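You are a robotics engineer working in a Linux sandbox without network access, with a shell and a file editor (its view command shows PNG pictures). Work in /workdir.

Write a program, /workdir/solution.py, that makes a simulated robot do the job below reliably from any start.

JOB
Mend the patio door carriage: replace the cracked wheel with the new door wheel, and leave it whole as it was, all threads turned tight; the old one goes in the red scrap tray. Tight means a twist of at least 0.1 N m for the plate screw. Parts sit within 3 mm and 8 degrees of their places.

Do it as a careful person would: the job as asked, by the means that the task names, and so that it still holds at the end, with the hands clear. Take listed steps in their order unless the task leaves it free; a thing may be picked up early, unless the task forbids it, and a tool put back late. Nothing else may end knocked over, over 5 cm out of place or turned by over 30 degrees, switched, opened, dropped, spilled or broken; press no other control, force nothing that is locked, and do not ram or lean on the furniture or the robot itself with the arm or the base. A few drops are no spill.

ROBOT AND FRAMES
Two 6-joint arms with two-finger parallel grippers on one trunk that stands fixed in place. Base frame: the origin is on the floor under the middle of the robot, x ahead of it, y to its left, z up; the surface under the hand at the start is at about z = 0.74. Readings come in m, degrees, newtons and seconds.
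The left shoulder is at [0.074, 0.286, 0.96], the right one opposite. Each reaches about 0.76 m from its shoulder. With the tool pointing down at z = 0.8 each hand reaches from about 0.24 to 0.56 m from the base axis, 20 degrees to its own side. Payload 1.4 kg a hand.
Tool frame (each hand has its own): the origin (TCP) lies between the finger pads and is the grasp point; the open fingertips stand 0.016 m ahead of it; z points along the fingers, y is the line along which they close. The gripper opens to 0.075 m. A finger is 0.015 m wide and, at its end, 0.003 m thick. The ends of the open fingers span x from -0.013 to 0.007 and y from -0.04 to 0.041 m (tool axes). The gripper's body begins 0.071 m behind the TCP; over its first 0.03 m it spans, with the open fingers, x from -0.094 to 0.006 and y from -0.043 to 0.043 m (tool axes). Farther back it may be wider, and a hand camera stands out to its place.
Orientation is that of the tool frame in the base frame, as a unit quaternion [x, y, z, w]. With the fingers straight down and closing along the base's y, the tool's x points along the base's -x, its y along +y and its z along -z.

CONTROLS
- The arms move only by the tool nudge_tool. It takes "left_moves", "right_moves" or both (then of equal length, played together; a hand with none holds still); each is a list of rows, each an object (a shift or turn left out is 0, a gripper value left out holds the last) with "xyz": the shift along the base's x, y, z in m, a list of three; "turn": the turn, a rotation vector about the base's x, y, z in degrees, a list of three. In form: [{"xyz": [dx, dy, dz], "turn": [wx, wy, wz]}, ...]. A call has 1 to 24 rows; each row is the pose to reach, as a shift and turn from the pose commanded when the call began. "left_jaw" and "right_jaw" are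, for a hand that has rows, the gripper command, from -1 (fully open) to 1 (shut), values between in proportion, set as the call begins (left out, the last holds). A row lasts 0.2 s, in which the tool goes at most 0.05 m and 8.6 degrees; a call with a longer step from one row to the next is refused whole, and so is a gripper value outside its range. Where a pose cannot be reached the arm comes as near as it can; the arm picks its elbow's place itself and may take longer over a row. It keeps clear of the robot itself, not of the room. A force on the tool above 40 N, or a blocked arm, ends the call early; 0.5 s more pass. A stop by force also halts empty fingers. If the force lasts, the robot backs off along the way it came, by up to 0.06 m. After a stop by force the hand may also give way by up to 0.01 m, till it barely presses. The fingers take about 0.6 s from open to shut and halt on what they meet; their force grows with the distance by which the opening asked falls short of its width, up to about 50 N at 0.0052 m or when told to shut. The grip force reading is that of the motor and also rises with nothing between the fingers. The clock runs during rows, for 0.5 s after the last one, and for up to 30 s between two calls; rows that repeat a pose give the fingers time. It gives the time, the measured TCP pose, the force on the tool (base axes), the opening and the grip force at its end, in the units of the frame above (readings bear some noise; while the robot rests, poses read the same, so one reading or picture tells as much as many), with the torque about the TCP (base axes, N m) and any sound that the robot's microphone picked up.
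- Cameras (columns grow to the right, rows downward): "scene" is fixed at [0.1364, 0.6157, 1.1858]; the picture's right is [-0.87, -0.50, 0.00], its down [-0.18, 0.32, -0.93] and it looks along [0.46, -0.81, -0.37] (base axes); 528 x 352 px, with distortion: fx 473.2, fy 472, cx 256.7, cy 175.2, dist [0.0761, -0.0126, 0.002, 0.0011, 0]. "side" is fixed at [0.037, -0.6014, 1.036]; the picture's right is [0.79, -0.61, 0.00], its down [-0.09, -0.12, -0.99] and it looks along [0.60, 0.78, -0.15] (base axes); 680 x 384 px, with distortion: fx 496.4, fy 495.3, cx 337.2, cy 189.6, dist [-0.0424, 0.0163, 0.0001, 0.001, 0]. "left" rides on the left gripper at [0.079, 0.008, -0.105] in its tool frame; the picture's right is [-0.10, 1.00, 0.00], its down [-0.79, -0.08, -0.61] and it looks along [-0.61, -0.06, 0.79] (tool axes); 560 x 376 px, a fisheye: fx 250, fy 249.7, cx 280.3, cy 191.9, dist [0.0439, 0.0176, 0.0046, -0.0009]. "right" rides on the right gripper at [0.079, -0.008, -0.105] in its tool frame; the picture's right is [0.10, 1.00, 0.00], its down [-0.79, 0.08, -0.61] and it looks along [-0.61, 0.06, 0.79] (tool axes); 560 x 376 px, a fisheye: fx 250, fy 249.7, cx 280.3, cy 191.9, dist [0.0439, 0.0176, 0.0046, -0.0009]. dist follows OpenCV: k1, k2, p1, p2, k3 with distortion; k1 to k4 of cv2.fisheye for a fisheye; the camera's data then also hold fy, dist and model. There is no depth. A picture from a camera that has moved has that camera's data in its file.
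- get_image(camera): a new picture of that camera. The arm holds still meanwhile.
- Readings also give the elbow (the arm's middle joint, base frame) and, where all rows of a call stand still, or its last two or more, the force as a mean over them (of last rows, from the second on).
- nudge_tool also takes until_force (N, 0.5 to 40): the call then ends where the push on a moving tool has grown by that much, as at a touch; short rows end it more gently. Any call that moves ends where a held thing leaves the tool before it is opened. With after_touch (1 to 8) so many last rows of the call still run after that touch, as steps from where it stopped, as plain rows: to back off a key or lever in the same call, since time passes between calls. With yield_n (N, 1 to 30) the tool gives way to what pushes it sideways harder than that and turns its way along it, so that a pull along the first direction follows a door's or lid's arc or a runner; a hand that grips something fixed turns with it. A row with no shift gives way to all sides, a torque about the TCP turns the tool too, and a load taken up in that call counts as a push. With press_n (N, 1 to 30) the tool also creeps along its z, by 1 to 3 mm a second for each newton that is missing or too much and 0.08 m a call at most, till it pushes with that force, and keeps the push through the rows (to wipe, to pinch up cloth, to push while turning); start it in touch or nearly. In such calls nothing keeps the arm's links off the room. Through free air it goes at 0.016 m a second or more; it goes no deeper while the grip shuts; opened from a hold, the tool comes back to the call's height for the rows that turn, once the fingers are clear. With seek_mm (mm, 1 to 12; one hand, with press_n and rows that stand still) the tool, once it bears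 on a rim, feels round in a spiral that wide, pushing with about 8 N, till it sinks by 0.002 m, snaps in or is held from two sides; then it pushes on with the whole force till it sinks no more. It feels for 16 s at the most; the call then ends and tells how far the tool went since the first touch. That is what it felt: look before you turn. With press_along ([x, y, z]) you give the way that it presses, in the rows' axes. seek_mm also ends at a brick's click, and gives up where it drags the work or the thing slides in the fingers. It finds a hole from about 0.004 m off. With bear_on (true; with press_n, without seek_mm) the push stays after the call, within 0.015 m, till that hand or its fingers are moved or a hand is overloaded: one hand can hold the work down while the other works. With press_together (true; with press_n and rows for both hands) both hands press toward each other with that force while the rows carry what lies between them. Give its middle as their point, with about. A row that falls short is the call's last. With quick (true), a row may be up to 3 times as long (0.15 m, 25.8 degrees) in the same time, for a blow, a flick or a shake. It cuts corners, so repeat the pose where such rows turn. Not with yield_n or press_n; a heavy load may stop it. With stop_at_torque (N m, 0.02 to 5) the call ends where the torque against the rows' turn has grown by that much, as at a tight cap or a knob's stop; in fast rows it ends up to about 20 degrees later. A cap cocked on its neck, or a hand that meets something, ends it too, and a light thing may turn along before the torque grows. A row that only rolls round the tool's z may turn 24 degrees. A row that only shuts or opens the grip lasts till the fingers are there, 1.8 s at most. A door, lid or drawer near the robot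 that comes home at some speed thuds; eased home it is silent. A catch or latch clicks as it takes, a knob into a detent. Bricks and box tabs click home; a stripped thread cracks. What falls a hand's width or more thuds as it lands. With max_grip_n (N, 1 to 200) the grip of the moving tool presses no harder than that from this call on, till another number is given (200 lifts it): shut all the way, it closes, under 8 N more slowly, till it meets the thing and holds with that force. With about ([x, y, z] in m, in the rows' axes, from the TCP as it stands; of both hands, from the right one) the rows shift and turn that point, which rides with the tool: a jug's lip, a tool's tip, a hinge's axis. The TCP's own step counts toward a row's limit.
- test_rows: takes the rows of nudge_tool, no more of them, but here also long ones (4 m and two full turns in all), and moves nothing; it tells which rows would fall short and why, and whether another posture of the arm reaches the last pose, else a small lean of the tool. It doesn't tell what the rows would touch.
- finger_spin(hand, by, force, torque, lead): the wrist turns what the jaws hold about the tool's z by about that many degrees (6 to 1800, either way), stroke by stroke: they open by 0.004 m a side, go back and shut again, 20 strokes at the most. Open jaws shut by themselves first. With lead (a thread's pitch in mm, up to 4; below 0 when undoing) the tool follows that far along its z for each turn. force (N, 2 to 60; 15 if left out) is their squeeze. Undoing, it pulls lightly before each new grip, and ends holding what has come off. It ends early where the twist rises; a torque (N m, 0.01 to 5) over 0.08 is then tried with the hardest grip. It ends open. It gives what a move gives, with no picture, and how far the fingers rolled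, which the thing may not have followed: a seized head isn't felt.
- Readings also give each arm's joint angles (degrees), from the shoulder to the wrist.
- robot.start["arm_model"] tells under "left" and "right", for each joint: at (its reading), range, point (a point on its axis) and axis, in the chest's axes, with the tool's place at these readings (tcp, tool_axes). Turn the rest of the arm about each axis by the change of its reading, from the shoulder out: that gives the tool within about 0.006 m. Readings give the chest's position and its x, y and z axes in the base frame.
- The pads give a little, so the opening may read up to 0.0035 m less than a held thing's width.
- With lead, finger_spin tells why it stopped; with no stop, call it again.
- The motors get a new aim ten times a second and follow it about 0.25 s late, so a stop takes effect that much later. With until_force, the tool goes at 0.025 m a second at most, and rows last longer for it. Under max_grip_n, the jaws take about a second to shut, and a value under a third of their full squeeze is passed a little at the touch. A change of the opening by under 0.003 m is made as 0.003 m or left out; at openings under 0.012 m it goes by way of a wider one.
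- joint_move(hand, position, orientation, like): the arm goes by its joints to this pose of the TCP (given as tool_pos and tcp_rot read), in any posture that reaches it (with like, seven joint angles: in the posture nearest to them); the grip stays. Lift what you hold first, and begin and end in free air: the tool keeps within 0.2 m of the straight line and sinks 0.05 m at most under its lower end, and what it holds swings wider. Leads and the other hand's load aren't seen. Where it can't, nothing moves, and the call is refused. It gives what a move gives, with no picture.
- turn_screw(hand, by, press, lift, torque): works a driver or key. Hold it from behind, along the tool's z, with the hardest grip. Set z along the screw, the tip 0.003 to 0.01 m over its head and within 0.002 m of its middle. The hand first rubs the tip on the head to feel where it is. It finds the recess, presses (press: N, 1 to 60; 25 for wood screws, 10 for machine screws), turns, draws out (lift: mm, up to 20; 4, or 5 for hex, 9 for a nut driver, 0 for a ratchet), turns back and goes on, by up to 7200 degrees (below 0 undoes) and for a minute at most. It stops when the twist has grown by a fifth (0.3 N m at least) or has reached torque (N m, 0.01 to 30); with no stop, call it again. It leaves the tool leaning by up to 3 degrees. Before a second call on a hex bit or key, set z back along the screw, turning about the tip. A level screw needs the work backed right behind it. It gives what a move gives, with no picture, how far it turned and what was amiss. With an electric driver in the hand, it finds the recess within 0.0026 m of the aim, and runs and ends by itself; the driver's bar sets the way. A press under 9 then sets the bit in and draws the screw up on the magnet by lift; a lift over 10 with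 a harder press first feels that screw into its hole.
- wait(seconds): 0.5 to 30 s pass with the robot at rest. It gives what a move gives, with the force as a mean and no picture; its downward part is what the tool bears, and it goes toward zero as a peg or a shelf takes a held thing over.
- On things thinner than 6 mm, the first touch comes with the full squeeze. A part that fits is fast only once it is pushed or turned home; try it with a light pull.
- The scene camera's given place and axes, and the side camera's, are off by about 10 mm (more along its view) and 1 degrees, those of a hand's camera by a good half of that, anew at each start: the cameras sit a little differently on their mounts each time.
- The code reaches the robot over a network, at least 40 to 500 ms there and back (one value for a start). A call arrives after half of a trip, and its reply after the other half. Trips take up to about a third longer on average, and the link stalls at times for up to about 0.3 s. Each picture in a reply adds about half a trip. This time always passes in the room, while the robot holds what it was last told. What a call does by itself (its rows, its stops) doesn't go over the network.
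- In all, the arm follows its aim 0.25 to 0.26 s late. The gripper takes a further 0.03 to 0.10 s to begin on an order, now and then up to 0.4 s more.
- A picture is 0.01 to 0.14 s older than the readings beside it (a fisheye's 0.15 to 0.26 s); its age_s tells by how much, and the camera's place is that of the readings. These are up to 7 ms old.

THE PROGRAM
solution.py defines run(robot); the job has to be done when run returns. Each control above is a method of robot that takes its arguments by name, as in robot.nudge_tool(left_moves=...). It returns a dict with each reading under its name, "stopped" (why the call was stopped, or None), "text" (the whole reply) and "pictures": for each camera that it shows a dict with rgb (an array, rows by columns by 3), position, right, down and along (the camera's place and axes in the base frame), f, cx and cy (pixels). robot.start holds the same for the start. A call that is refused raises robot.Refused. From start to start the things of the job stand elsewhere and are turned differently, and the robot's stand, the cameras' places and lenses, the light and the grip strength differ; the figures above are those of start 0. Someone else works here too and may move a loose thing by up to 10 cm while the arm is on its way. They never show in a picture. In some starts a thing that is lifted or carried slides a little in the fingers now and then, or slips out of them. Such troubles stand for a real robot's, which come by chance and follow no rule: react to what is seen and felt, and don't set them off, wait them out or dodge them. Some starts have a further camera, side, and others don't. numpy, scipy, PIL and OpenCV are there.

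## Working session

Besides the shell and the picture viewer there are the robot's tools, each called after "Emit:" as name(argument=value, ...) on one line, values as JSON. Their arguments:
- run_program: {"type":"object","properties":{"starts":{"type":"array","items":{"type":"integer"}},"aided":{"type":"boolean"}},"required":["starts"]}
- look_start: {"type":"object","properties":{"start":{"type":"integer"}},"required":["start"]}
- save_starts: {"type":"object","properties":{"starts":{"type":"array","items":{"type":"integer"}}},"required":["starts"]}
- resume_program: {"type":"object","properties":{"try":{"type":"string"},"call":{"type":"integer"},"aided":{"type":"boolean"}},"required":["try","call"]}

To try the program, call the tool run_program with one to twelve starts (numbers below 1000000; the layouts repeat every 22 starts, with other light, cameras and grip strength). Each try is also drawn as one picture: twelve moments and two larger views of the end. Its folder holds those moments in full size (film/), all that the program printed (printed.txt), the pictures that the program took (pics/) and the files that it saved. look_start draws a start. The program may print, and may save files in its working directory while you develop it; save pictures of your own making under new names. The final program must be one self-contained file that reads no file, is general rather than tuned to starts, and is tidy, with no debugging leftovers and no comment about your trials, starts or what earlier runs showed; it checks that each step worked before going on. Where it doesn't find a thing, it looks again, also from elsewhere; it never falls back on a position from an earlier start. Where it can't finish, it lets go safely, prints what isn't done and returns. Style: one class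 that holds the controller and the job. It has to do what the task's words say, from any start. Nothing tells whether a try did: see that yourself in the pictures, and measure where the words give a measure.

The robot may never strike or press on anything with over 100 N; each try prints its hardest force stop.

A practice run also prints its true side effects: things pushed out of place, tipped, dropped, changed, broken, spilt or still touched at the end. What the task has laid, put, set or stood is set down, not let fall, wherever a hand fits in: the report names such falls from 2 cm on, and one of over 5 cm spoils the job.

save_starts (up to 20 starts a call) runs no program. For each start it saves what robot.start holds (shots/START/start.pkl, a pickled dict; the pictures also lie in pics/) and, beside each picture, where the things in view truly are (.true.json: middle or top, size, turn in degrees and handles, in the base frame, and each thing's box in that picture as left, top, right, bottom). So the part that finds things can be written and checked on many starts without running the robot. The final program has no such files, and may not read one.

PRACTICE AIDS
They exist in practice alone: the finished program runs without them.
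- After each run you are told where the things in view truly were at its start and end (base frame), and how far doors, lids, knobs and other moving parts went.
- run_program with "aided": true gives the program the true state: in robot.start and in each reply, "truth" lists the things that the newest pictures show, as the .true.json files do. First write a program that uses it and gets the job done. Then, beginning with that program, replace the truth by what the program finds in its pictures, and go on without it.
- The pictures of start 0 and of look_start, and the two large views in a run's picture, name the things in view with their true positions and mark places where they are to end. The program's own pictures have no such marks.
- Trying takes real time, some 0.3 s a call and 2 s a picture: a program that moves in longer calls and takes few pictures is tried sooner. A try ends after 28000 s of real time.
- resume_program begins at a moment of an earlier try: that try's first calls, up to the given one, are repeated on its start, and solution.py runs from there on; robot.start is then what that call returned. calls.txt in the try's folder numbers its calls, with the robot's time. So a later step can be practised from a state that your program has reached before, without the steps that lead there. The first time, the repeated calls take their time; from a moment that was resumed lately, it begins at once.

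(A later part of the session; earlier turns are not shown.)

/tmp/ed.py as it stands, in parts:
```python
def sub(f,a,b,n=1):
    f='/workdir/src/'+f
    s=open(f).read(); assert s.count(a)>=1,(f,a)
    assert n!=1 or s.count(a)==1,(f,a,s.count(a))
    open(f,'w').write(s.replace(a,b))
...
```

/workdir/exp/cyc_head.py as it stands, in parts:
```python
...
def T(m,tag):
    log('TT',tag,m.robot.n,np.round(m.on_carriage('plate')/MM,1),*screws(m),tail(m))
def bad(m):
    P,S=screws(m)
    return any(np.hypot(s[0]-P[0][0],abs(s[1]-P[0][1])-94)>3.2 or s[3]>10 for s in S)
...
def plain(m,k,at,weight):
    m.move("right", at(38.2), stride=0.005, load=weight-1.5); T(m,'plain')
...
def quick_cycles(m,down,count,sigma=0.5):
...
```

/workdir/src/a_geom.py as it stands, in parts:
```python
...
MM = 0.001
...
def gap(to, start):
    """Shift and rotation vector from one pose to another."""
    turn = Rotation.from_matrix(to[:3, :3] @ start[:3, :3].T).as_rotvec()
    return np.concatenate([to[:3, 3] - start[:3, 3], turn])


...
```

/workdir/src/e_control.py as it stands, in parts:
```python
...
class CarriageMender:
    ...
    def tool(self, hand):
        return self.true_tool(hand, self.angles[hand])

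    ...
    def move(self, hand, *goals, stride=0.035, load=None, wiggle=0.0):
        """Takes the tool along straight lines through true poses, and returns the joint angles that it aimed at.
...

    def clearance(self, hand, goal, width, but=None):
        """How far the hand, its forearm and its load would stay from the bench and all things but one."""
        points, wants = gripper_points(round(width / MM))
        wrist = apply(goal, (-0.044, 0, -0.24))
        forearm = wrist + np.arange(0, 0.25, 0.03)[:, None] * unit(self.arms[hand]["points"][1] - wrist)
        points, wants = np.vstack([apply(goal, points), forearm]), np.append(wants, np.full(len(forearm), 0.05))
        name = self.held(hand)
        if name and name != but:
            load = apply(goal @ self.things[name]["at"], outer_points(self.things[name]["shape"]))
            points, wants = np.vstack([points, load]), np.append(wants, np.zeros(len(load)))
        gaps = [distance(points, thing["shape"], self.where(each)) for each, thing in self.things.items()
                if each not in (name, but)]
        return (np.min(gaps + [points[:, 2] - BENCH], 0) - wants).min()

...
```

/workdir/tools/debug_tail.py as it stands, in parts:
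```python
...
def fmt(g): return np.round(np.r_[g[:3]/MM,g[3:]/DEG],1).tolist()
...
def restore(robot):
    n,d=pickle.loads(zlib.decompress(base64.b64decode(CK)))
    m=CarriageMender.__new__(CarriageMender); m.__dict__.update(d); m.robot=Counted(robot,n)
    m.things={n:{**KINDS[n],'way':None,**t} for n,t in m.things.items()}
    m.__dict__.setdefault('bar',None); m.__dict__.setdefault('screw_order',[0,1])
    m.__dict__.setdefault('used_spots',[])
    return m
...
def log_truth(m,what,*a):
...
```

```bash
cd /workdir && cat src/a_geom.py src/b_vision.py src/c_arm.py
```

```text
"""Mends the patio door carriage: swaps the cracked wheel for the new one."""
import re
from functools import lru_cache
from itertools import chain, combinations, islice, product

import cv2
import numpy as np
from scipy.spatial import ConvexHull
from scipy.spatial.transform import Rotation

MM = 0.001
DEG = np.pi / 180
UP = np.array([0.0, 0.0, 1.0])


# ---------------------------------------------------------------- poses (4 x 4 matrices)

def pose(xyz=(0, 0, 0), rotvec=(0, 0, 0)):
    out = np.eye(4)
    out[:3, :3] = cv2.Rodrigues(np.array(rotvec, float))[0]
    out[:3, 3] = xyz
    return out


def inv(a):
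    out = np.eye(4)
    out[:3, :3] = a[:3, :3].T
    out[:3, 3] = -a[:3, :3].T @ a[:3, 3]
    return out


def apply(a, points):
    return np.asarray(points, float) @ a[:3, :3].T + a[:3, 3]


def twist(step, pivot):
    """The motion that turns by step[3:] about the pivot and shifts by step[:3]."""
    out = pose(rotvec=step[3:6])
    out[:3, 3] = pivot - out[:3, :3] @ pivot + step[:3]
    return out


def gap(to, start):
    """Shift and rotation vector from one pose to another."""
    turn = Rotation.from_matrix(to[:3, :3] @ start[:3, :3].T).as_rotvec()
    return np.concatenate([to[:3, 3] - start[:3, 3], turn])


def moved(a, step):
    return twist(np.asarray(step, float), a[:3, 3]) @ a


def raised(a, height):
    return pose((0, 0, height)) @ a


def heading(a):
    return np.arctan2(a[1, 0] - a[0, 1], a[0, 0] + a[1, 1])


def standing(xyz, yaw=0.0):
    return pose(xyz, (0, 0, yaw))


def wrap(angle, period):
    return (angle + period / 2) % period - period / 2


def upright(a, height):
    """The pose stood straight at this height, with whichever of its two long sides is nearer to the robot in front."""
    return standing((a[0, 3], a[1, 3], height), wrap(heading(a), np.pi))


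def hand_pose(xyz, yaw=0.0, pitch=0.0):
    """Fingers down, tipped forward by pitch, and turned about the vertical by yaw."""
    return standing(xyz, yaw) @ pose(rotvec=(0, np.pi - pitch, 0))


def unit(v):
    return v / (np.linalg.norm(v, axis=-1, keepdims=True) + 1e-12)


def norm(v):
    return np.linalg.norm(v, axis=-1)


# ---------------------------------------------------------------- shapes
# A shape is a list of pieces. A piece may have: "planes", a convex solid that hides what is behind it;
# "edges", points with tangents; "side", the wall of an upright cylinder or cone, whose outline depends on the view.

def solid(corners):
    return {"planes": np.unique(ConvexHull(corners).equations.round(7), axis=0), "corners": np.array(corners)}


def line(a, b, step=4 * MM, trim=1 * MM):
    a, b = np.array(a, float), np.array(b, float)
    length = norm(b - a)
    count = max(1, int(round(length / step)))
    along = (trim + (np.arange(count) + 0.5) / count * (length - 2 * trim))[:, None]
    return {"edges": np.hstack([a + along * unit(b - a), np.tile(unit(b - a), (count, 1))])}


def circle(x, y, z, radius, count=24):
    angle = (np.arange(count) + 0.5) * 2 * np.pi / count
    c, s, o = np.cos(angle), np.sin(angle), np.zeros(count)
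    return {"edges": np.stack([x + radius * c, y + radius * s, z + o, -s, c, o], 1)}


def outline(corners, **spacing):
    return [line(a, b, **spacing) for a, b in zip(corners, list(corners[1:]) + [corners[0]])]


def rectangle(x0, x1, y0, y1, z):
    return [(x0, y0, z), (x1, y0, z), (x1, y1, z), (x0, y1, z)]


def box(x0, x1, y0, y1, z0, z1, edges="tbs", **spacing):
    """A box with the edges of its (t)op, (b)ottom and (s)ides."""
    low, high = rectangle(x0, x1, y0, y1, z0), rectangle(x0, x1, y0, y1, z1)
    out = [solid(low + high)]
    out += outline(high, **spacing) if "t" in edges else []
    out += outline(low, **spacing) if "b" in edges else []
    out += [line(a, b, **spacing) for a, b in zip(low, high)] if "s" in edges else []
    return out


def disc(x, y, z0, z1, radius, edges="tbs", count=24, step=3 * MM, foot=None):
    """An upright cylinder with the edges of its (t)op, (b)ottom and (s)ide; a cone if its foot has another radius."""
    ends = (radius if foot is None else foot, z0, "b"), (radius, z1, "t")
    out = [solid(np.vstack([circle(x, y, z, size, 16)["edges"][:, :3] for size, z, _ in ends]))]
    out += [circle(x, y, z, size, count) for size, z, key in ends if key in edges]
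    if "s" in edges:
        out.append({"side": (x, y, line((ends[0][0], 0, z0), (radius, 0, z1), step, 0)["edges"])})
    return out


def placed(shape, at):
    """The shape as it stands at an upright pose."""
    out = []
    for piece in shape:
        if "corners" in piece:
            out.append(solid(apply(at, piece["corners"])))
        elif "edges" in piece:
            out.append({"edges": np.hstack([apply(at, piece["edges"][:, :3]), piece["edges"][:, 3:] @ at[:3, :3].T])})
        else:
            x, y, z = apply(at, (*piece["side"][:2], 0))
            out.append({"side": (x, y, piece["side"][2] + (0, 0, z, 0, 0, 0))})
    return out


def edge_points(shape, eye):
    """Points and tangents of a shape's edges for an eye in the shape's frame."""
    rows = [piece["edges"] for piece in shape if "edges" in piece]
    for x, y, wall in (piece["side"] for piece in shape if "side" in piece):
        radius, _, z, outward, _, upward = wall.T
        cosine = (radius + outward / upward * (eye[2] - z)) / (np.hypot(eye[0] - x, eye[1] - y) + 1e-9)
        for side in (-1, 1):
            angle = np.arctan2(eye[1] - y, eye[0] - x) + side * np.arccos(cosine.clip(-1, 1))
            c, s = np.cos(angle), np.sin(angle)
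            rows.append(np.stack([x + radius * c, y + radius * s, z, outward * c, outward * s, upward], 1)[abs(cosine) < 1])
    return np.vstack(rows)


def outer_points(shape):
    """The corners of a shape's solids, and points between those of the simpler ones."""
    out = []
    for corners in (piece["corners"] for piece in shape if "corners" in piece):
        pairs = combinations(corners, 2) if len(corners) <= 8 else ()
        out += [corners] + [line(a, b, 0.03, 0)["edges"][:, :3] for a, b in pairs]
    return np.unique(np.vstack(out).round(4), axis=0)


def distance(points, shape, at):
    """How far, at the least, each point lies outside the shape's solids."""
    points = apply(inv(at), points)
    solids = [piece["planes"] for piece in shape if "planes" in piece]
    return np.min([(points @ planes[:, :3].T + planes[:, 3]).max(1) for planes in solids], 0)


def hidden(eye, points, shape, at, margin=-0.25 * MM):
    """Which points the shape's solids, grown by the margin, hide from the eye."""
    back = inv(at)
    eye, points = apply(back, eye), apply(back, points)
    out = np.zeros(len(points), bool)
    for planes in (piece["planes"] for piece in shape if "planes" in piece):
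        outside = planes[:, :3] @ eye + planes[:, 3] - margin
        rate = (points - eye) @ planes[:, :3].T
        cross = -outside / np.where(np.abs(rate) < 1e-12, 1e-12, rate)
        enter = np.where(rate < 0, cross, 0).max(1).clip(0)
        leave = np.where(rate >= 0, cross, 1).min(1).clip(None, 1)
        out |= enter < leave
    return out


# ---------------------------------------------------------------- pictures
# A view is a picture's dict with "pose", the camera's best known pose, and "screens", what may block the view.

def make_view(picture):
    view = dict(picture)
    axes = np.array([picture["right"], picture["down"], picture["along"]]).T
    view["read"] = pose(picture["position"], Rotation.from_matrix(axes).as_rotvec())
    view["pose"] = view["read"].copy()
    view["screens"] = []
    view["image"] = cv2.GaussianBlur(np.asarray(picture["rgb"], np.float32), (0, 0), 0.6)
    return view


def project(view, points):
    p = apply(inv(view["pose"]), points)
    k = view.get("dist", np.zeros(5))
    if view.get("model") == "fisheye":
        radius = np.hypot(p[..., 0], p[..., 1]) + 1e-12
        angle = np.arctan2(radius, p[..., 2])
        a2 = angle ** 2
        scale = angle * (1 + a2 * (k[0] + a2 * (k[1] + a2 * (k[2] + a2 * k[3])))) / radius
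        x, y = p[..., 0] * scale, p[..., 1] * scale
        off = angle > 1.15
    else:
        a, b = p[..., 0] / p[..., 2], p[..., 1] / p[..., 2]
        r2 = a * a + b * b
        scale = 1 + r2 * (k[0] + r2 * (k[1] + r2 * k[4]))
        x = a * scale + 2 * k[2] * a * b + k[3] * (r2 + 2 * a * a)
        y = b * scale + k[2] * (r2 + 2 * b * b) + 2 * k[3] * a * b
        off = (p[..., 2] <= 0) | (r2 > 1.2)
    pixels = np.stack([view["f"] * x + view["cx"], view.get("fy", view["f"]) * y + view["cy"]], -1)
    pixels[off] = -1000
    return pixels


def in_frame(view, pixels, border=3):
    rows, columns = view["image"].shape[:2]
    return ((pixels > border) & (pixels < (columns - 1 - border, rows - 1 - border))).all(-1)


def in_sight(view, points):
    flat = np.reshape(points, (-1, 3))
    seen = in_frame(view, project(view, flat))
    for shape, at, margin in view["screens"]:
        seen[seen] = ~hidden(view["pose"][:3, 3], flat[seen], shape, at, margin)
    return seen.reshape(np.shape(points)[:-1])


def sample(image, pixels):
    flat = np.asarray(pixels, np.float32).reshape(-1, 2)
    padded = np.zeros((-(-len(flat) // 512) * 512 or 512, 2), np.float32)
    padded[:len(flat)] = flat
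    out = cv2.remap(image, padded.reshape(-1, 512, 2), None, cv2.INTER_LINEAR, borderMode=cv2.BORDER_REPLICATE)
    return out.reshape(len(padded), -1)[:len(flat)].reshape(np.shape(pixels)[:-1] + image.shape[2:])


def visible_edges(view, shape, at):
    """The shape's edge points that the view should show, in the shape's frame, with their normals in the picture."""
    eye = view["pose"][:3, 3]
    edges = edge_points(shape, apply(inv(at), eye))
    points = apply(at, edges[:, :3])
    keep = in_sight(view, points)
    keep[keep] = ~hidden(eye, points[keep], shape, at)
    edges, points = edges[keep], points[keep]
    tangents = unit(project(view, points + 1e-5 * edges[:, 3:] @ at[:3, :3].T) - project(view, points))
    return edges[:, :3], tangents[:, ::-1] * (1, -1)


def edge_strength(view, pixels, normals, reach):
    """Colour change per pixel across each edge point, at half-pixel offsets along its normal."""
    offsets = np.arange(-np.ceil(2 * reach) - 2, np.ceil(2 * reach) + 3) / 2
    across = pixels[:, None] + offsets[None, :, None] * normals[:, None]
    along = (normals[:, ::-1] * (1, -1))[:, None]
    colours = sum(sample(view["image"], across + k * along) for k in (-1, 0, 1)) / 3
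    return offsets[1:-1], norm(colours[:, 2:] - colours[:, :-2])


def find_edges(view, pixels, normals, reach):
    """For each edge point the offset of the likeliest edge along its normal, and that edge's weight."""
    offsets, strength = edge_strength(view, pixels, normals, reach)
    before, here, after = strength[:, :-2], strength[:, 1:-1], strength[:, 2:]
    peaks = (here >= before) & (here > after) & (here > 4)
    merit = peaks * np.sqrt(here.clip(0, 60)) * np.exp(-1.5 * (offsets[1:-1] / reach) ** 2)
    index = (np.arange(len(pixels)), merit.argmax(1))
    bend = np.minimum(before[index] - 2 * here[index] + after[index], -1e-6)
    offset = offsets[1:-1][index[1]] + (0.25 * (before[index] - after[index]) / bend).clip(-0.25, 0.25)
    return offset, peaks[index] * ((here[index] - 4) / 14).clip(0, 1)


def spread(shift, turn):
    """Covariance of a twist from its standard deviations in mm and degrees (one value or three each)."""
    return np.diag(np.concatenate([np.ones(3) * shift * MM, np.ones(3) * turn * DEG]) ** 2)


def fit(views, shape, guess, doubt, pivot=None, start=None, reaches=(5, 3.5, 2.5, 2, 1.5, 1.5)):
    """Lays the shape's edges on those in the views. doubt is the covariance of the guess, as a twist about the pivot.

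    Returns the pose "at", its covariance "doubt", the "share" of the edges that was found and their "count".
    """
    pivot = guess[:3, 3] if pivot is None else pivot
    prior = np.linalg.inv(doubt)
    step = np.zeros(6) if start is None else np.array(start, float)
    nudges = 1e-5 * np.eye(6)
    result = {"at": guess, "doubt": doubt, "share": 0.0, "count": 0.0, "step": np.zeros(6), "surprise": 0.0}
    for reach in reaches:
        at = twist(step, pivot) @ guess
        nudged = np.array([twist(step + nudge, pivot) @ guess for nudge in nudges])
        slopes, offsets, weights = [np.zeros((0, 6))], [[]], [[]]
        for view in views:
            local, normals = visible_edges(view, shape, at)
            if len(local):
                pixels = project(view, apply(at, local))
                shifted = project(view, local @ nudged[:, :3, :3].transpose(0, 2, 1) + nudged[:, None, :3, 3])
                slopes.append((((shifted - pixels) * normals).sum(-1) / 1e-5).T.clip(-1e5, 1e5))
                offset, weight = find_edges(view, pixels, normals, reach)
                offsets.append(offset)
                weights.append(weight)
        slopes, offsets, weights = np.vstack(slopes), np.concatenate(offsets), np.concatenate(weights)
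        if len(offsets) < 6:
            return result
        change = np.zeros(6)
        for width in (reach, reach * 0.6, reach * 0.4, reach * 0.4):
            trust = weights / (1 + ((offsets - slopes @ change) / width) ** 2) ** 2
            information = slopes.T @ (slopes * trust[:, None]) + prior
            change = np.linalg.solve(information, slopes.T @ (trust * offsets) - prior @ step)
        step = step + change
        count = float((weights * np.exp(-0.5 * ((offsets - slopes @ change) / 0.6) ** 2)).sum())
        result = {"at": twist(step, pivot) @ guess, "doubt": np.linalg.inv(information), "step": step,
                  "share": count / len(offsets), "count": count, "surprise": float(step @ prior @ step)}
    return result


def search(views, shape, guess, doubt, pivot=None, draws=1500, tries=4):
    """Like fit, but first looks through all the poses that the doubt allows for good places to start from."""
    pivot = guess[:3, 3] if pivot is None else pivot
    root = np.linalg.cholesky(doubt)
    rng = np.random.default_rng(0)
    seen = [(view,) + visible_edges(view, shape, guess) for view in views]
    seen = [(view, local[::len(local) // 150 + 1], normals[::len(local) // 150 + 1])
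            for view, local, normals in seen if len(local)]

    def merit(draw, blur):
        steps = draw @ root.T
        turns = Rotation.from_rotvec(steps[:, 3:]).as_matrix().transpose(0, 2, 1)
        total = -0.004 * (draw ** 2).sum(1)
        for view, local, normals in seen:
            pixels = project(view, (apply(guess, local) - pivot) @ turns + pivot + steps[:, None, :3])
            total += sample_edge_map(view, blur, pixels, normals).mean(1) / len(seen)
        return total

    crowd = rng.normal(size=(draws, 6))
    crowd[0] = 0
    leaders = crowd[np.argsort(-merit(crowd, 3.0))[:12]]
    for blur, stride in ((3.0, 0.4), (3.0, 0.25), (2.0, 0.2), (2.0, 0.12), (1.0, 0.1), (1.0, 0.05)):
        crowd = leaders[:, None] + stride * rng.normal(size=(len(leaders), 50, 6)) * (np.arange(50) > 0)[:, None]
        merits = merit(crowd.reshape(-1, 6), blur).reshape(len(leaders), -1)
        leaders = crowd[np.arange(len(leaders)), merits.argmax(1)][np.argsort(-merits.max(1))]
    fits = [fit(views, shape, guess, doubt, pivot, root @ draw) for draw in leaders[:tries]]
    return max(fits, key=lambda found: found["share"] - 0.002 * found["surprise"])


def sample_edge_map(view, blur, pixels, normals):
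    """How much edge of the right direction lies near each pixel."""
    maps = view.setdefault("edge maps", {})
    if blur not in maps:
        dx, dy = (cv2.Sobel(view["image"], cv2.CV_32F, k, 1 - k) / 8 for k in (1, 0))
        xx, yy, xy = (dx * dx).sum(-1), (dy * dy).sum(-1), (dx * dy).sum(-1)
        size = np.sqrt(xx + yy) + 1e-6
        weight = ((size - 3) / 12).clip(0, 1) / size ** 2
        layers = np.dstack([(xx + yy) * weight, (xx - yy) * weight, 2 * xy * weight]).astype(np.float32)
        maps[blur] = cv2.GaussianBlur(layers, (0, 0), blur) * (1 + blur) / 2
    nx, ny = normals[:, 0], normals[:, 1]
    layers = sample(maps[blur], pixels)
    aligned = layers[..., 1] * (nx * nx - ny * ny) + layers[..., 2] * 2 * nx * ny
    return np.minimum(0.8 * aligned + 0.2 * layers[..., 0], 0.7) * in_frame(view, pixels)


# ---------------------------------------------------------------- arms

BENT = 36 * DEG  # with a straighter elbow an arm is unsteady


def make_arm(start, hand):
    """The chain of an arm's six joints, in the base frame, from the robot's own description."""
    model = start["arm_model"][hand]
    chest = pose(start["chest position"])
    chest[:3, :3] = np.array(start["chest axes"]).T
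    used = [k for k, axis in enumerate(model["axis"]) if any(axis)]
    tool = pose(model["tcp"], Rotation.from_matrix(np.array(model["tool_axes"]).T).as_rotvec())
    return {"points": apply(chest, model["point"])[used], "axes": unit(np.array(model["axis"])[used] @ chest[:3, :3].T),
            "home": np.radians(model["at"])[used], "range": np.radians(model["range"])[used], "tool": chest @ tool,
            "used": used}


def forward(arm, angles):
    """The tool's pose at these joint angles, its Jacobian, and a point on each joint's axis."""
    carry, axes, points = np.eye(4), [], []
    for point, axis, turn in zip(arm["points"], arm["axes"], angles - arm["home"]):
        axes.append(carry[:3, :3] @ axis)
        points.append(apply(carry, point))
        carry = carry @ twist(np.concatenate([np.zeros(3), axis * turn]), point)
    tool, axes, points = carry @ arm["tool"], np.array(axes), np.array(points)
    return tool, np.hstack([np.cross(axes, tool[:3, 3] - points), axes]).T, points


def solve(arm, goal, near=None, least_bend=BENT - 8 * DEG):
    """Joint angles for a tool pose, or for the nearest one."""
    angles = arm["home"].copy() if near is None else near
    low, high = arm["range"].T.copy()
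    low[2] = least_bend
    weights = np.array([1, 1, 1, 0.15, 0.15, 0.15])
    for _ in range(25 if near is None else 8):
        tool, jacobian, _ = forward(arm, angles)
        error, jacobian = gap(goal, tool) * weights, jacobian * weights[:, None]
        for _ in range(2):
            change = np.linalg.solve(jacobian.T @ jacobian + 1e-6 * np.eye(6), jacobian.T @ error)
            jacobian = jacobian * ~((angles <= low) & (change < 0) | (angles >= high) & (change > 0))
        if norm(change) < 1e-5:
            break
        angles = (angles + change * min(1.0, 0.5 / np.abs(change).max())).clip(low, high)
    return angles


def joint_room(arm, angles):
    """The least room in degrees that a joint has left. The arm keeps off the trunk and keeps its elbow bent."""
    low, high = arm["range"].T.copy()
    low[2], high[0], high[2] = BENT, 66 * DEG, 148 * DEG
    return (np.minimum(angles - low, high - angles) * (1, 1, 0.5, 1, 1, 1)).min() / DEG
```

```bash
cd /workdir && cat exp/cyc_head.py; echo ------; cat exp/e26.py | tail -40; echo -----; cat tools/debug_tail.py; cat tools/build.sh; cat exp/full.py; ls exp tools
```

```text
def screws(m):
    o=m.body_truth
    S=sorted([np.round((np.array(t['centre'])-o)/MM).astype(int).tolist()+[t.get('tilt')] for t in m.robot.truth if t['name']=='plate screw'],key=lambda s:-s[1])
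    P=[np.round((np.array(t['centre'])-o)/MM).astype(int).tolist()+[t.get('tilt')] for t in m.robot.truth if t['name']=='side plate']
    return P,S
def T(m,tag):
    log('TT',tag,m.robot.n,np.round(m.on_carriage('plate')/MM,1),*screws(m),tail(m))
def bad(m):
    P,S=screws(m)
    return any(np.hypot(s[0]-P[0][0],abs(s[1]-P[0][1])-94)>3.2 or s[3]>10 for s in S)
def to_hover(m):
    name='plate'; thing=m.things[name]
    turn = heading(m.carry(name, FINE_WAYS, [m.where("body") @ m.home(name)])) - heading(m.where("body"))
    m.travel("right", m.seat_goal(name, turn, PIN_TOP + 0.022), exactly=True)
    for hover in (0.012, 0.005):
        view = m.look("right"); m.find_body(view); m.find_held(view)
        m.align("right", m.seat_goal(name, turn, PIN_TOP + hover), thing["at"][:3, 3], hover / 6)
    log_truth(m,'over'); return turn
def cycles(m,down,count):
    turn=m.turn; name='plate'; weight=KINDS[name]['weight']; rng=np.random.default_rng(SEED)
    try:
        for k in range(count):
            aside=rng.normal(size=2)*0.5*MM
            down(m,k,lambda h:m.seat_goal(name,turn,h*MM,aside),weight)
            if bad(m): log('TT BAD at',k); break
            m.move("right", m.seat_goal(name, turn, PIN_TOP+0.008), stride=0.004, load=weight+1); m.load['right']=weight
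            if bad(m): T(m,'BAD going up'); break
            view = m.look("right"); m.find_body(view); m.find_held(view)
            m.align("right", m.seat_goal(name, turn, PIN_TOP + 0.005), m.things[name]["at"][:3, 3], 0.8*MM); T(m,'up')
            if bad(m): break
    except Exception: print(traceback.format_exc()[-600:])
def plain(m,k,at,weight):
    m.move("right", at(38.2), stride=0.005, load=weight-1.5); T(m,'plain')
def shaken(m,k,at,weight):
    m.move("right", at(42), stride=0.003, load=weight, wiggle=0.6); T(m,'seek')
    if not bad(m): plain(m,k,at,weight)
def regrip(m,at):
    m.move("right", at(38.2), stride=0.005, load=0.0); m.grip('right',0,40); m.load['right']=2.7
def loosed(m,k,at,weight):
    m.align("right", at(47), m.things['plate']["at"][:3, 3], 0.8*MM); T(m,'ready')
    m.grip('right',0.051+0.005); T(m,'loosed')
    if not bad(m): regrip(m,at)
def light(m,k,at,weight):
    m.grip('right',0,4); T(m,'light %s'%m.state['right_grip_force'])
    plain(m,k,at,weight); m.grip('right',0,40)
def regrip(m,at):
    m.load['right']=0.0; m.grip('right',0.067); m.sink("right", at(38.2)); m.grip('right',0,40)
    g=at(38.2); slip = gap(inv(m.tool('right')) @ g, np.eye(4)) * (1, 0, 1, 0, 1, 0)
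    m.things['plate']['at']=moved(np.eye(4), slip) @ inv(pinch('plate',m.things['plate']['way'][1])); m.load['right']=2.7
def loosed(m,k,at,weight):
    for _ in range(4):
        m.align("right", at(47), m.things['plate']["at"][:3, 3], 0.8*MM)
        if norm(m.on_carriage('plate')[:2])<1.5*MM: break
        m.settle('right',at(49))
    P,S=screws(m); e=np.round(m.on_carriage('plate')/MM,1)
    m.grip('right',0.067); log('TT',k,e,P[0][:3],[s[:2] for s in S],'->','ok' if not bad(m) and screws(m)[0][0][2]<50 else screws(m))
    if not bad(m): regrip(m,at)
def regrip(m,at):
    m.load['right']=0.0; m.sink("right", at(38.2)); m.grip('right',0,40)
    g=at(38.2); slip = gap(inv(m.tool('right')) @ g, np.eye(4)) * (1, 0, 1, 0, 1, 0)
    m.things['plate']['at']=moved(np.eye(4), slip) @ inv(pinch('plate',m.things['plate']['way'][1])); m.load['right']=2.7
def quick_cycles(m,down,count,sigma=0.5):
    turn=m.turn; name='plate'; weight=KINDS[name]['weight']; rng=np.random.default_rng(SEED); n=0
    try:
        for k in range(count):
            aside=rng.normal(size=2)*sigma*MM; before=screws(m),np.round(m.on_carriage('plate')/MM,1)
            down(m,k,lambda h:m.seat_goal(name,turn,h*MM,aside),weight)
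            if bad(m): log('SUM BAD at',k,before,screws(m)); break
            n+=screws(m)[0][0][2]<52
            m.move("right", m.seat_goal(name, turn, PIN_TOP+0.008,rng.normal(size=2)*MM), stride=0.004, load=weight+1); m.load['right']=weight
            if bad(m): log('SUM BAD going up',k,screws(m)); break
            if k%8==7: view = m.look("right"); m.find_body(view); m.find_held(view)
            m.align("right", m.seat_goal(name, turn, PIN_TOP + 0.005), m.things[name]["at"][:3, 3], 1.0*MM); T(m,'up')
    except Exception: print(traceback.format_exc()[-600:])
    log('SUM good descents',n)
def fast(m,k,at,weight):
    m.load['right']=weight-10
    m.play('right',[m.command('right',m.posture('right',at(38.2)))]*2); T(m,'fast %s'%m.state['right_wrist_force'])
def fast(m,k,at,weight):
    m.move("right", at(38.2), stride=0.03, load=weight-7); T(m,'fast %s'%m.state['right_wrist_force'])
    if k==0 and screws(m)[0][0][2]>56: raise Exception('no descent')
------
    plain(m,k,at,weight); m.grip('right',0,40)
def regrip(m,at):
    m.load['right']=0.0; m.grip('right',0.067); m.sink("right", at(38.2)); m.grip('right',0,40)
    g=at(38.2); slip = gap(inv(m.tool('right')) @ g, np.eye(4)) * (1, 0, 1, 0, 1, 0)
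    m.things['plate']['at']=moved(np.eye(4), slip) @ inv(pinch('plate',m.things['plate']['way'][1])); m.load['right']=2.7
def loosed(m,k,at,weight):
    for _ in range(4):
        m.align("right", at(47), m.things['plate']["at"][:3, 3], 0.8*MM)
        if norm(m.on_carriage('plate')[:2])<1.5*MM: break
        m.settle('right',at(49))
    P,S=screws(m); e=np.round(m.on_carriage('plate')/MM,1)
    m.grip('right',0.067); log('TT',k,e,P[0][:3],[s[:2] for s in S],'->','ok' if not bad(m) and screws(m)[0][0][2]<50 else screws(m))
    if not bad(m): regrip(m,at)
def regrip(m,at):
    m.load['right']=0.0; m.sink("right", at(38.2)); m.grip('right',0,40)
    g=at(38.2); slip = gap(inv(m.tool('right')) @ g, np.eye(4)) * (1, 0, 1, 0, 1, 0)
    m.things['plate']['at']=moved(np.eye(4), slip) @ inv(pinch('plate',m.things['plate']['way'][1])); m.load['right']=2.7
def quick_cycles(m,down,count,sigma=0.5):
    turn=m.turn; name='plate'; weight=KINDS[name]['weight']; rng=np.random.default_rng(SEED); n=0
    try:
        for k in range(count):
            aside=rng.normal(size=2)*sigma*MM; before=screws(m),np.round(m.on_carriage('plate')/MM,1)
            down(m,k,lambda h:m.seat_goal(name,turn,h*MM,aside),weight)
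            if bad(m): log('SUM BAD at',k,before,screws(m)); break
            n+=screws(m)[0][0][2]<52
            m.move("right", m.seat_goal(name, turn, PIN_TOP+0.008,rng.normal(size=2)*MM), stride=0.004, load=weight+1); m.load['right']=weight
            if bad(m): log('SUM BAD going up',k,screws(m)); break
            if k%8==7: view = m.look("right"); m.find_body(view); m.find_held(view)
            m.align("right", m.seat_goal(name, turn, PIN_TOP + 0.005), m.things[name]["at"][:3, 3], 1.0*MM); T(m,'up')
    except Exception: print(traceback.format_exc()[-600:])
    log('SUM good descents',n)
def fast(m,k,at,weight):
    m.load['right']=weight-10
    m.play('right',[m.command('right',m.posture('right',at(38.2)))]*2); T(m,'fast %s'%m.state['right_wrist_force'])
def fast(m,k,at,weight):
    m.move("right", at(38.2), stride=0.03, load=weight-7); T(m,'fast %s'%m.state['right_wrist_force'])
    if k==0 and screws(m)[0][0][2]>56: raise Exception('no descent')
SEED=4
def run(robot):
    quick_cycles(restore(robot),fast,50)
-----


import pickle, base64, zlib, traceback, time
np.set_printoptions(precision=4,suppress=True,linewidth=200)
def fmt(g): return np.round(np.r_[g[:3]/MM,g[3:]/DEG],1).tolist()
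_log=open('log.txt','w')
def log(*a): print(*a,file=_log,flush=True)
_print=print
def print(*a,**k):
    _print(*a,**k)
    if 'file' not in k: log('PRINT',*a)
class Counted:
    def __init__(s,robot,n=0): s.r=robot; s.n=n; s.start=robot.start; s.Refused=robot.Refused; s.last=robot.start; s.truth=robot.start.get('truth',[])
    def __getattr__(s,k):
        f=getattr(s.r,k)
        def g(**a):
            out=f(**a); s.n+=1; s.last=out; s.truth=out.get('truth',[])
            return out
        return g
def _state(m): 
    d={k:v for k,v in m.__dict__.items() if k not in('robot',)}
    d['state']={k:v for k,v in d['state'].items() if k!='pictures'}
    d['things']={n:{k:v for k,v in t.items() if k in('at','by','way') or (n,k)==('driver','shape')} for n,t in d['things'].items()}
    return d
def checkpoint(m,name):
    pickle.dump((m.robot.n,_state(m)),open(f'ck_{name}.pkl','wb')); log('=== checkpoint',name,'call',m.robot.n,'clock',m.state['clock'],'cpu',round(time.process_time()))
def restore(robot):
    n,d=pickle.loads(zlib.decompress(base64.b64decode(CK)))
    m=CarriageMender.__new__(CarriageMender); m.__dict__.update(d); m.robot=Counted(robot,n)
    m.things={n:{**KINDS[n],'way':None,**t} for n,t in m.things.items()}
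    m.__dict__.setdefault('bar',None); m.__dict__.setdefault('screw_order',[0,1])
    m.__dict__.setdefault('used_spots',[])
    return m
def log_view(m,view):
    log('snap',view['hand'],'v_%d'%m.robot.n)
    pickle.dump(({k:v for k,v in view.items() if k not in('edge maps','image','screens')},_state(m)),open(f'v_{m.robot.n}.pkl','wb'))
def tail(m):
    import re
    L=[l for l in m.state['text'].split('\n') if not re.match(r'(clock|left_|right_|chest |(left|right) joints allow)',l)]
    return ' '.join(L)[:200]
def log_play(m,hand,rows,options):
    log('      play',m.robot.n,hand,len(rows),fmt(gap(m.command(hand,m.angles[hand]),m.sent[hand])),m.state[hand+'_wrist_force'],m.width(hand),m.state['stopped'] or '',options or '',tail(m))
def log_truth(m,what,*a):
    est=''
    for h in HANDS:
        n=m.held(h)
        if n: est+=f' {n}@{np.round(apply(inv(m.where("body")),m.where(n)[:3,3])/MM,1).tolist()}'
    log('>>',what,*a,est,tail(m))
    T=m.robot.truth
    b=[t for t in T if t['name']=='carriage body']
    if b: m.body_truth=np.array(b[0]['centre'][:2]+[BENCH])
    o=getattr(m,'body_truth',np.zeros(3))
    skip=('leaflet','red scrap tray')
    if T: log('      T',' | '.join(f"{t['name'][-7:] if t['name'][:3]!='way' else 'bar'} {np.round((np.array(t.get('pivot',t.get('centre')))-o)/MM).astype(int).tolist()} {t.get('tilt',t.get('now'))}" for t in T if t['name'] not in skip and 'centre' in t))
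def develop(robot,first=None,last=99):
    if 'CK' in globals(): m=restore(robot); first=m.next_step if first is None else first
    else:
        m=CarriageMender(Counted(robot)); first=0
    try:
        for i,(what,*step) in list(enumerate(m.steps()))[first:last]:
            log('#####',i,what); m.attempt(*step); m.next_step=i+1; checkpoint(m,'%02d'%(i+1))
            if i==0:
                for n in ('stand','block','tray','new wheel','leaflet'): log(n,m.where(n)[:3,3],round(heading(m.where(n))/DEG))
    except Exception as e:
        print(traceback.format_exc()[-400:] if not isinstance(e,Unfinished) else 'Unfinished: %s'%e)
    return m
#!/bin/bash
# usage: build.sh experiment.py [checkpoint.pkl]
cd /workdir; cat src/[a-y]_*.py tools/debug_tail.py "$1" > solution.py
if [ -n "$2" ]; then python3 - "$2" >> solution.py <<'EOP'
import sys,zlib,base64,pickle
b=open(sys.argv[1],'rb').read()
print("\nCK=%r"%base64.b64encode(zlib.compress(b)))
print('resume at call',pickle.loads(b)[0],file=sys.stderr)
EOP
fi
python3 -m py_compile solution.py
def run(robot):
    develop(robot,None,LAST)
LAST=16
exp:
cyc_head.py
drop_head.py
e1.py
e10.py
e11.py
e12.py
e13.py
e14.py
e15.py
e16.py
e17.py
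e18.py
e19.py
e2.py
e20.py
e21.py
e22.py
e23.py
e24.py
e25.py
e26.py
e3.py
e4.py
e5.py
e6.py
e7.py
e8.py
e9.py
full.py

tools:
base.py
bits.py
build.sh
crop.py
debug_tail.py
dev.py
drv_check.py
ed.py
mont.py
plan_check.py
probe_head.py
screws.py
seat_stats.py
show.sh
sum.py
summ.py
t1.py
t10.py
t11.py
t12.py
t13.py
t2.py
t3.py
t4.py
t5.py
t6.py
t7.py
t8.py
t9.py
```

```bash
cd /workdir && cat tools/ed.py && cat > /tmp/p.py <<'EOF'
exec(open('tools/ed.py').read())
sub('src/e_control.py','''    def clearance(self, hand, goal, width, but=None):''','''    def creep(self, hand, goals):
        """Follows goals that lie close together, making up for each joint's lag on the way, till something holds it up."""
        bias = self.bias[hand]
        try:
            for goal in goals:
                angles = self.move(hand, goal, stride=0.003)
                log_truth(self, "   creep", fmt(gap(self.tool(hand), goal)))
                if gap(self.tool(hand), goal)[2] > 4 * MM:
                    break
                self.bias[hand] = self.bias[hand] + 0.8 * (angles - self.angles[hand])
        finally:
            self.bias[hand] = bias

    def clearance(self, hand, goal, width, but=None):''')
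EOF
python3 /tmp/p.py
cat exp/cyc_head.py > exp/e27.py; cat >> exp/e27.py <<'EOF'
SEED=5
def crept(m,k,at,weight):
    m.creep('right',[at(h) for h in np.arange(49,39.5,-1.0)]); T(m,'crept')
    if not bad(m): plain(m,k,at,weight)
def run(robot):
    quick_cycles(restore(robot),crept,12,0.0)
EOF
tools/build.sh exp/e27.py runs/041_start40/ck_hover.pkl
```

```text
def sub(f,a,b,n=1):
    f='/workdir/src/'+f
    s=open(f).read(); assert s.count(a)>=1,(f,a)
    assert n!=1 or s.count(a)==1,(f,a,s.count(a))
    open(f,'w').write(s.replace(a,b))
def between(f,a,b,new):
    f='/workdir/src/'+f
    s=open(f).read(); assert s.count(a)==1,(a,s.count(a)); i=s.index(a); j=s.index(b,i)
    open(f,'w').write(s[:i]+new+s[j:])Traceback (most recent call last):
  File "/tmp/p.py", line 2, in <module>
    sub('src/e_control.py','''    def clearance(self, hand, goal, width, but=None):''','''    def creep(self, hand, goals):
    ~~~^^^^^^^^^^^^^^^^^^^^^^^^^^^^^^^^^^^^^^^^^^^^^^^^^^^^^^^^^^^^^^^^^^^^^^^^^^^^^^^^^^^^^^^^^^^^^^^^^^^^^^^^^^^^^^^^^^^^
            """Follows goals that lie close together, making up for each joint's lag on the way, till something holds it up."""
            ^^^^^^^^^^^^^^^^^^^^^^^^^^^^^^^^^^^^^^^^^^^^^^^^^^^^^^^^^^^^^^^^^^^^^^^^^^^^^^^^^^^^^^^^^^^^^^^^^^^^^^^^^^^^^^^^^^^
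    ...<10 lines>...
    
    
        def clearance(self, hand, goal, width, but=None):''')
        ^^^^^^^^^^^^^^^^^^^^^^^^^^^^^^^^^^^^^^^^^^^^^^^^^^^^^
  File "<string>", line 3, in sub
FileNotFoundError: [Errno 2] No such file or directory: '/workdir/src/src/e_control.py'
resume at call 252
```

Emit:
resume_program(try="runs/041_start40", call=252, aided=true)

```text
start 40: the program ran to its end; ended at 647 s after 0 calls; force stops 0; side effects: bog cover is still touched; picture: runs/054_start40/film.png
truly, at the start (base frame, m): door wheel middle [0.374, -0.301, 0.748], turned 32.0 degrees; door wheel middle [0.484, -0.19, 0.764], turned -90.0 degrees; side plate middle [0.49, -0.15, 0.788], turned -90.0 degrees; plate screw middle [0.49, -0.056, 0.782], turned -90.0 degrees; plate screw middle [0.49, -0.244, 0.782], turned -90.0 degrees; cracked wheel middle [0.484, -0.11, 0.764], turned -90.0 degrees; red scrap tray top [0.621, -0.002, 0.744], turned -3.0 degrees; electric cross screwdriver middle [0.597, -0.351, 0.899], turned -83.0 degrees; carriage body middle [0.49, -0.15, 0.767], turned -90.0 degrees; way bar (green end pushed in: it drives in; red: o middle [0.593, -0.352, 0.848], slid to 0.005 (shut -0.005, open 0.005); electric cross screwdriver shaft middle [0.598, -0.351, 0.795], turned to -0.0 degrees (shut 0.0, open 360.0); tool block middle [0.598, -0.351, 0.775], turned -83.0 degrees; scrap tray middle [0.621, -0.002, 0.754], turned -93.0 degrees
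truly, at the end (base frame, m): door wheel middle [0.483, -0.11, 0.764], turned 40.0 degrees; spacer ring middle [0.484, -0.11, 0.775], turned -90.0 degrees; door wheel middle [0.484, -0.19, 0.764], turned -90.0 degrees; spacer ring middle [0.484, -0.19, 0.775], turned -90.0 degrees; side plate middle [0.49, -0.15, 0.799], turned -90.0 degrees; plate screw middle [0.491, -0.057, 0.793], turned 62.0 degrees; plate screw middle [0.491, -0.245, 0.794], turned -160.0 degrees; cracked wheel middle [0.622, -0.002, 0.752], turned -73.0 degrees; red scrap tray top [0.621, -0.002, 0.744], turned -3.0 degrees; carriage body middle [0.49, -0.15, 0.767], turned -90.0 degrees; scrap tray middle [0.621, -0.002, 0.754], turned -93.0 degrees; electric cross screwdriver shaft middle [0.599, -0.351, 0.795], turned to 12046.2 degrees (shut 0.0, open 360.0); tool block middle [0.599, -0.351, 0.775], turned -82.0 degrees; way bar (green end pushed in: it drives in; red: o middle [0.605, -0.351, 0.848], slid to -0.005 (shut -0.005, open 0.005); electric cross screwdriver middle [0.601, -0.351, 0.899], turned -83.0 degrees; leaflet middle [0.806, -0.099, 0.873], turned -92.0 degrees
truly, parts that move: way bar (green end pushed in: it drives in; red: o slides from -5 (shut) to 5 (open) mm: 5 at the start, -5 to 5 on the way, -5 at the end; electric cross screwdriver shaft turns from 0 (shut) to 360 (open) degrees: -0 at the start, -0 to 12046.2 on the way, 12046.2 at the end
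Traceback (most recent call last):
  File "solution.py", line 1895, in quick_cycles
    down(m,k,lambda h:m.seat_goal(name,turn,h*MM,aside),weight)
    ~~~~^^^^^^^^^^^^^^^^^^^^^^^^^^^^^^^^^^^^^^^^^^^^^^^^^^^^^^^
  File "solution.py", line 1912, in crept
    m.creep('right',[at(h) for h in np.arange(49,39.5,-1.0)]); T(m,'crept')
    ^^^^^^^
AttributeError: 'CarriageMender' object has no attribute 'creep'
```

```bash
cd /workdir && sed -i "s#'src/e_control.py'#'e_control.py'#" /tmp/p.py && python3 /tmp/p.py && tools/build.sh exp/e27.py runs/041_start40/ck_hover.pkl && grep -c "def creep" solution.py
```

```text
1resume at call 252
```

Emit:
resume_program(try="runs/041_start40", call=252, aided=true)

```text
start 40: the program ran to its end; ended at 772 s after 66 calls; force stops 0; side effects: bog cover is still touched; picture: runs/055_start40/film.png
truly, at the start (base frame, m): door wheel middle [0.374, -0.301, 0.748], turned 32.0 degrees; door wheel middle [0.484, -0.19, 0.764], turned -90.0 degrees; side plate middle [0.49, -0.15, 0.788], turned -90.0 degrees; plate screw middle [0.49, -0.056, 0.782], turned -90.0 degrees; plate screw middle [0.49, -0.244, 0.782], turned -90.0 degrees; cracked wheel middle [0.484, -0.11, 0.764], turned -90.0 degrees; red scrap tray top [0.621, -0.002, 0.744], turned -3.0 degrees; electric cross screwdriver middle [0.597, -0.351, 0.899], turned -83.0 degrees; carriage body middle [0.49, -0.15, 0.767], turned -90.0 degrees; way bar (green end pushed in: it drives in; red: o middle [0.593, -0.352, 0.848], slid to 0.005 (shut -0.005, open 0.005); electric cross screwdriver shaft middle [0.598, -0.351, 0.795], turned to -0.0 degrees (shut 0.0, open 360.0); tool block middle [0.598, -0.351, 0.775], turned -83.0 degrees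; scrap tray middle [0.621, -0.002, 0.754], turned -93.0 degrees
truly, at the end (base frame, m): door wheel middle [0.483, -0.111, 0.764], turned 41.0 degrees; spacer ring middle [0.484, -0.111, 0.775], turned -90.0 degrees; door wheel middle [0.483, -0.19, 0.764], turned -90.0 degrees; spacer ring middle [0.483, -0.19, 0.775], turned -90.0 degrees; side plate middle [0.49, -0.151, 0.791], turned -90.0 degrees; plate screw middle [0.49, -0.056, 0.786], turned 61.0 degrees; plate screw middle [0.494, -0.241, 0.787], turned 175.0 degrees; cracked wheel middle [0.622, -0.002, 0.752], turned -73.0 degrees; red scrap tray top [0.621, -0.002, 0.744], turned -3.0 degrees; carriage body middle [0.49, -0.15, 0.767], turned -90.0 degrees; scrap tray middle [0.621, -0.002, 0.754], turned -93.0 degrees; electric cross screwdriver shaft middle [0.599, -0.351, 0.795], turned to 12046.2 degrees (shut 0.0, open 360.0); tool block middle [0.599, -0.351, 0.775], turned -82.0 degrees; way bar (green end pushed in: it drives in; red: o middle [0.605, -0.351, 0.848], slid to -0.005 (shut -0.005, open 0.005); electric cross screwdriver middle [0.601, -0.351, 0.899], turned -83.0 degrees; leaflet middle [0.806, -0.099, 0.873], turned -92.0 degrees
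truly, parts that move: way bar (green end pushed in: it drives in; red: o slides from -5 (shut) to 5 (open) mm: 5 at the start, -5 to 5 on the way, -5 at the end; electric cross screwdriver shaft turns from 0 (shut) to 360 (open) degrees: -0 at the start, -0 to 12046.2 on the way, 12046.2 at the end
```

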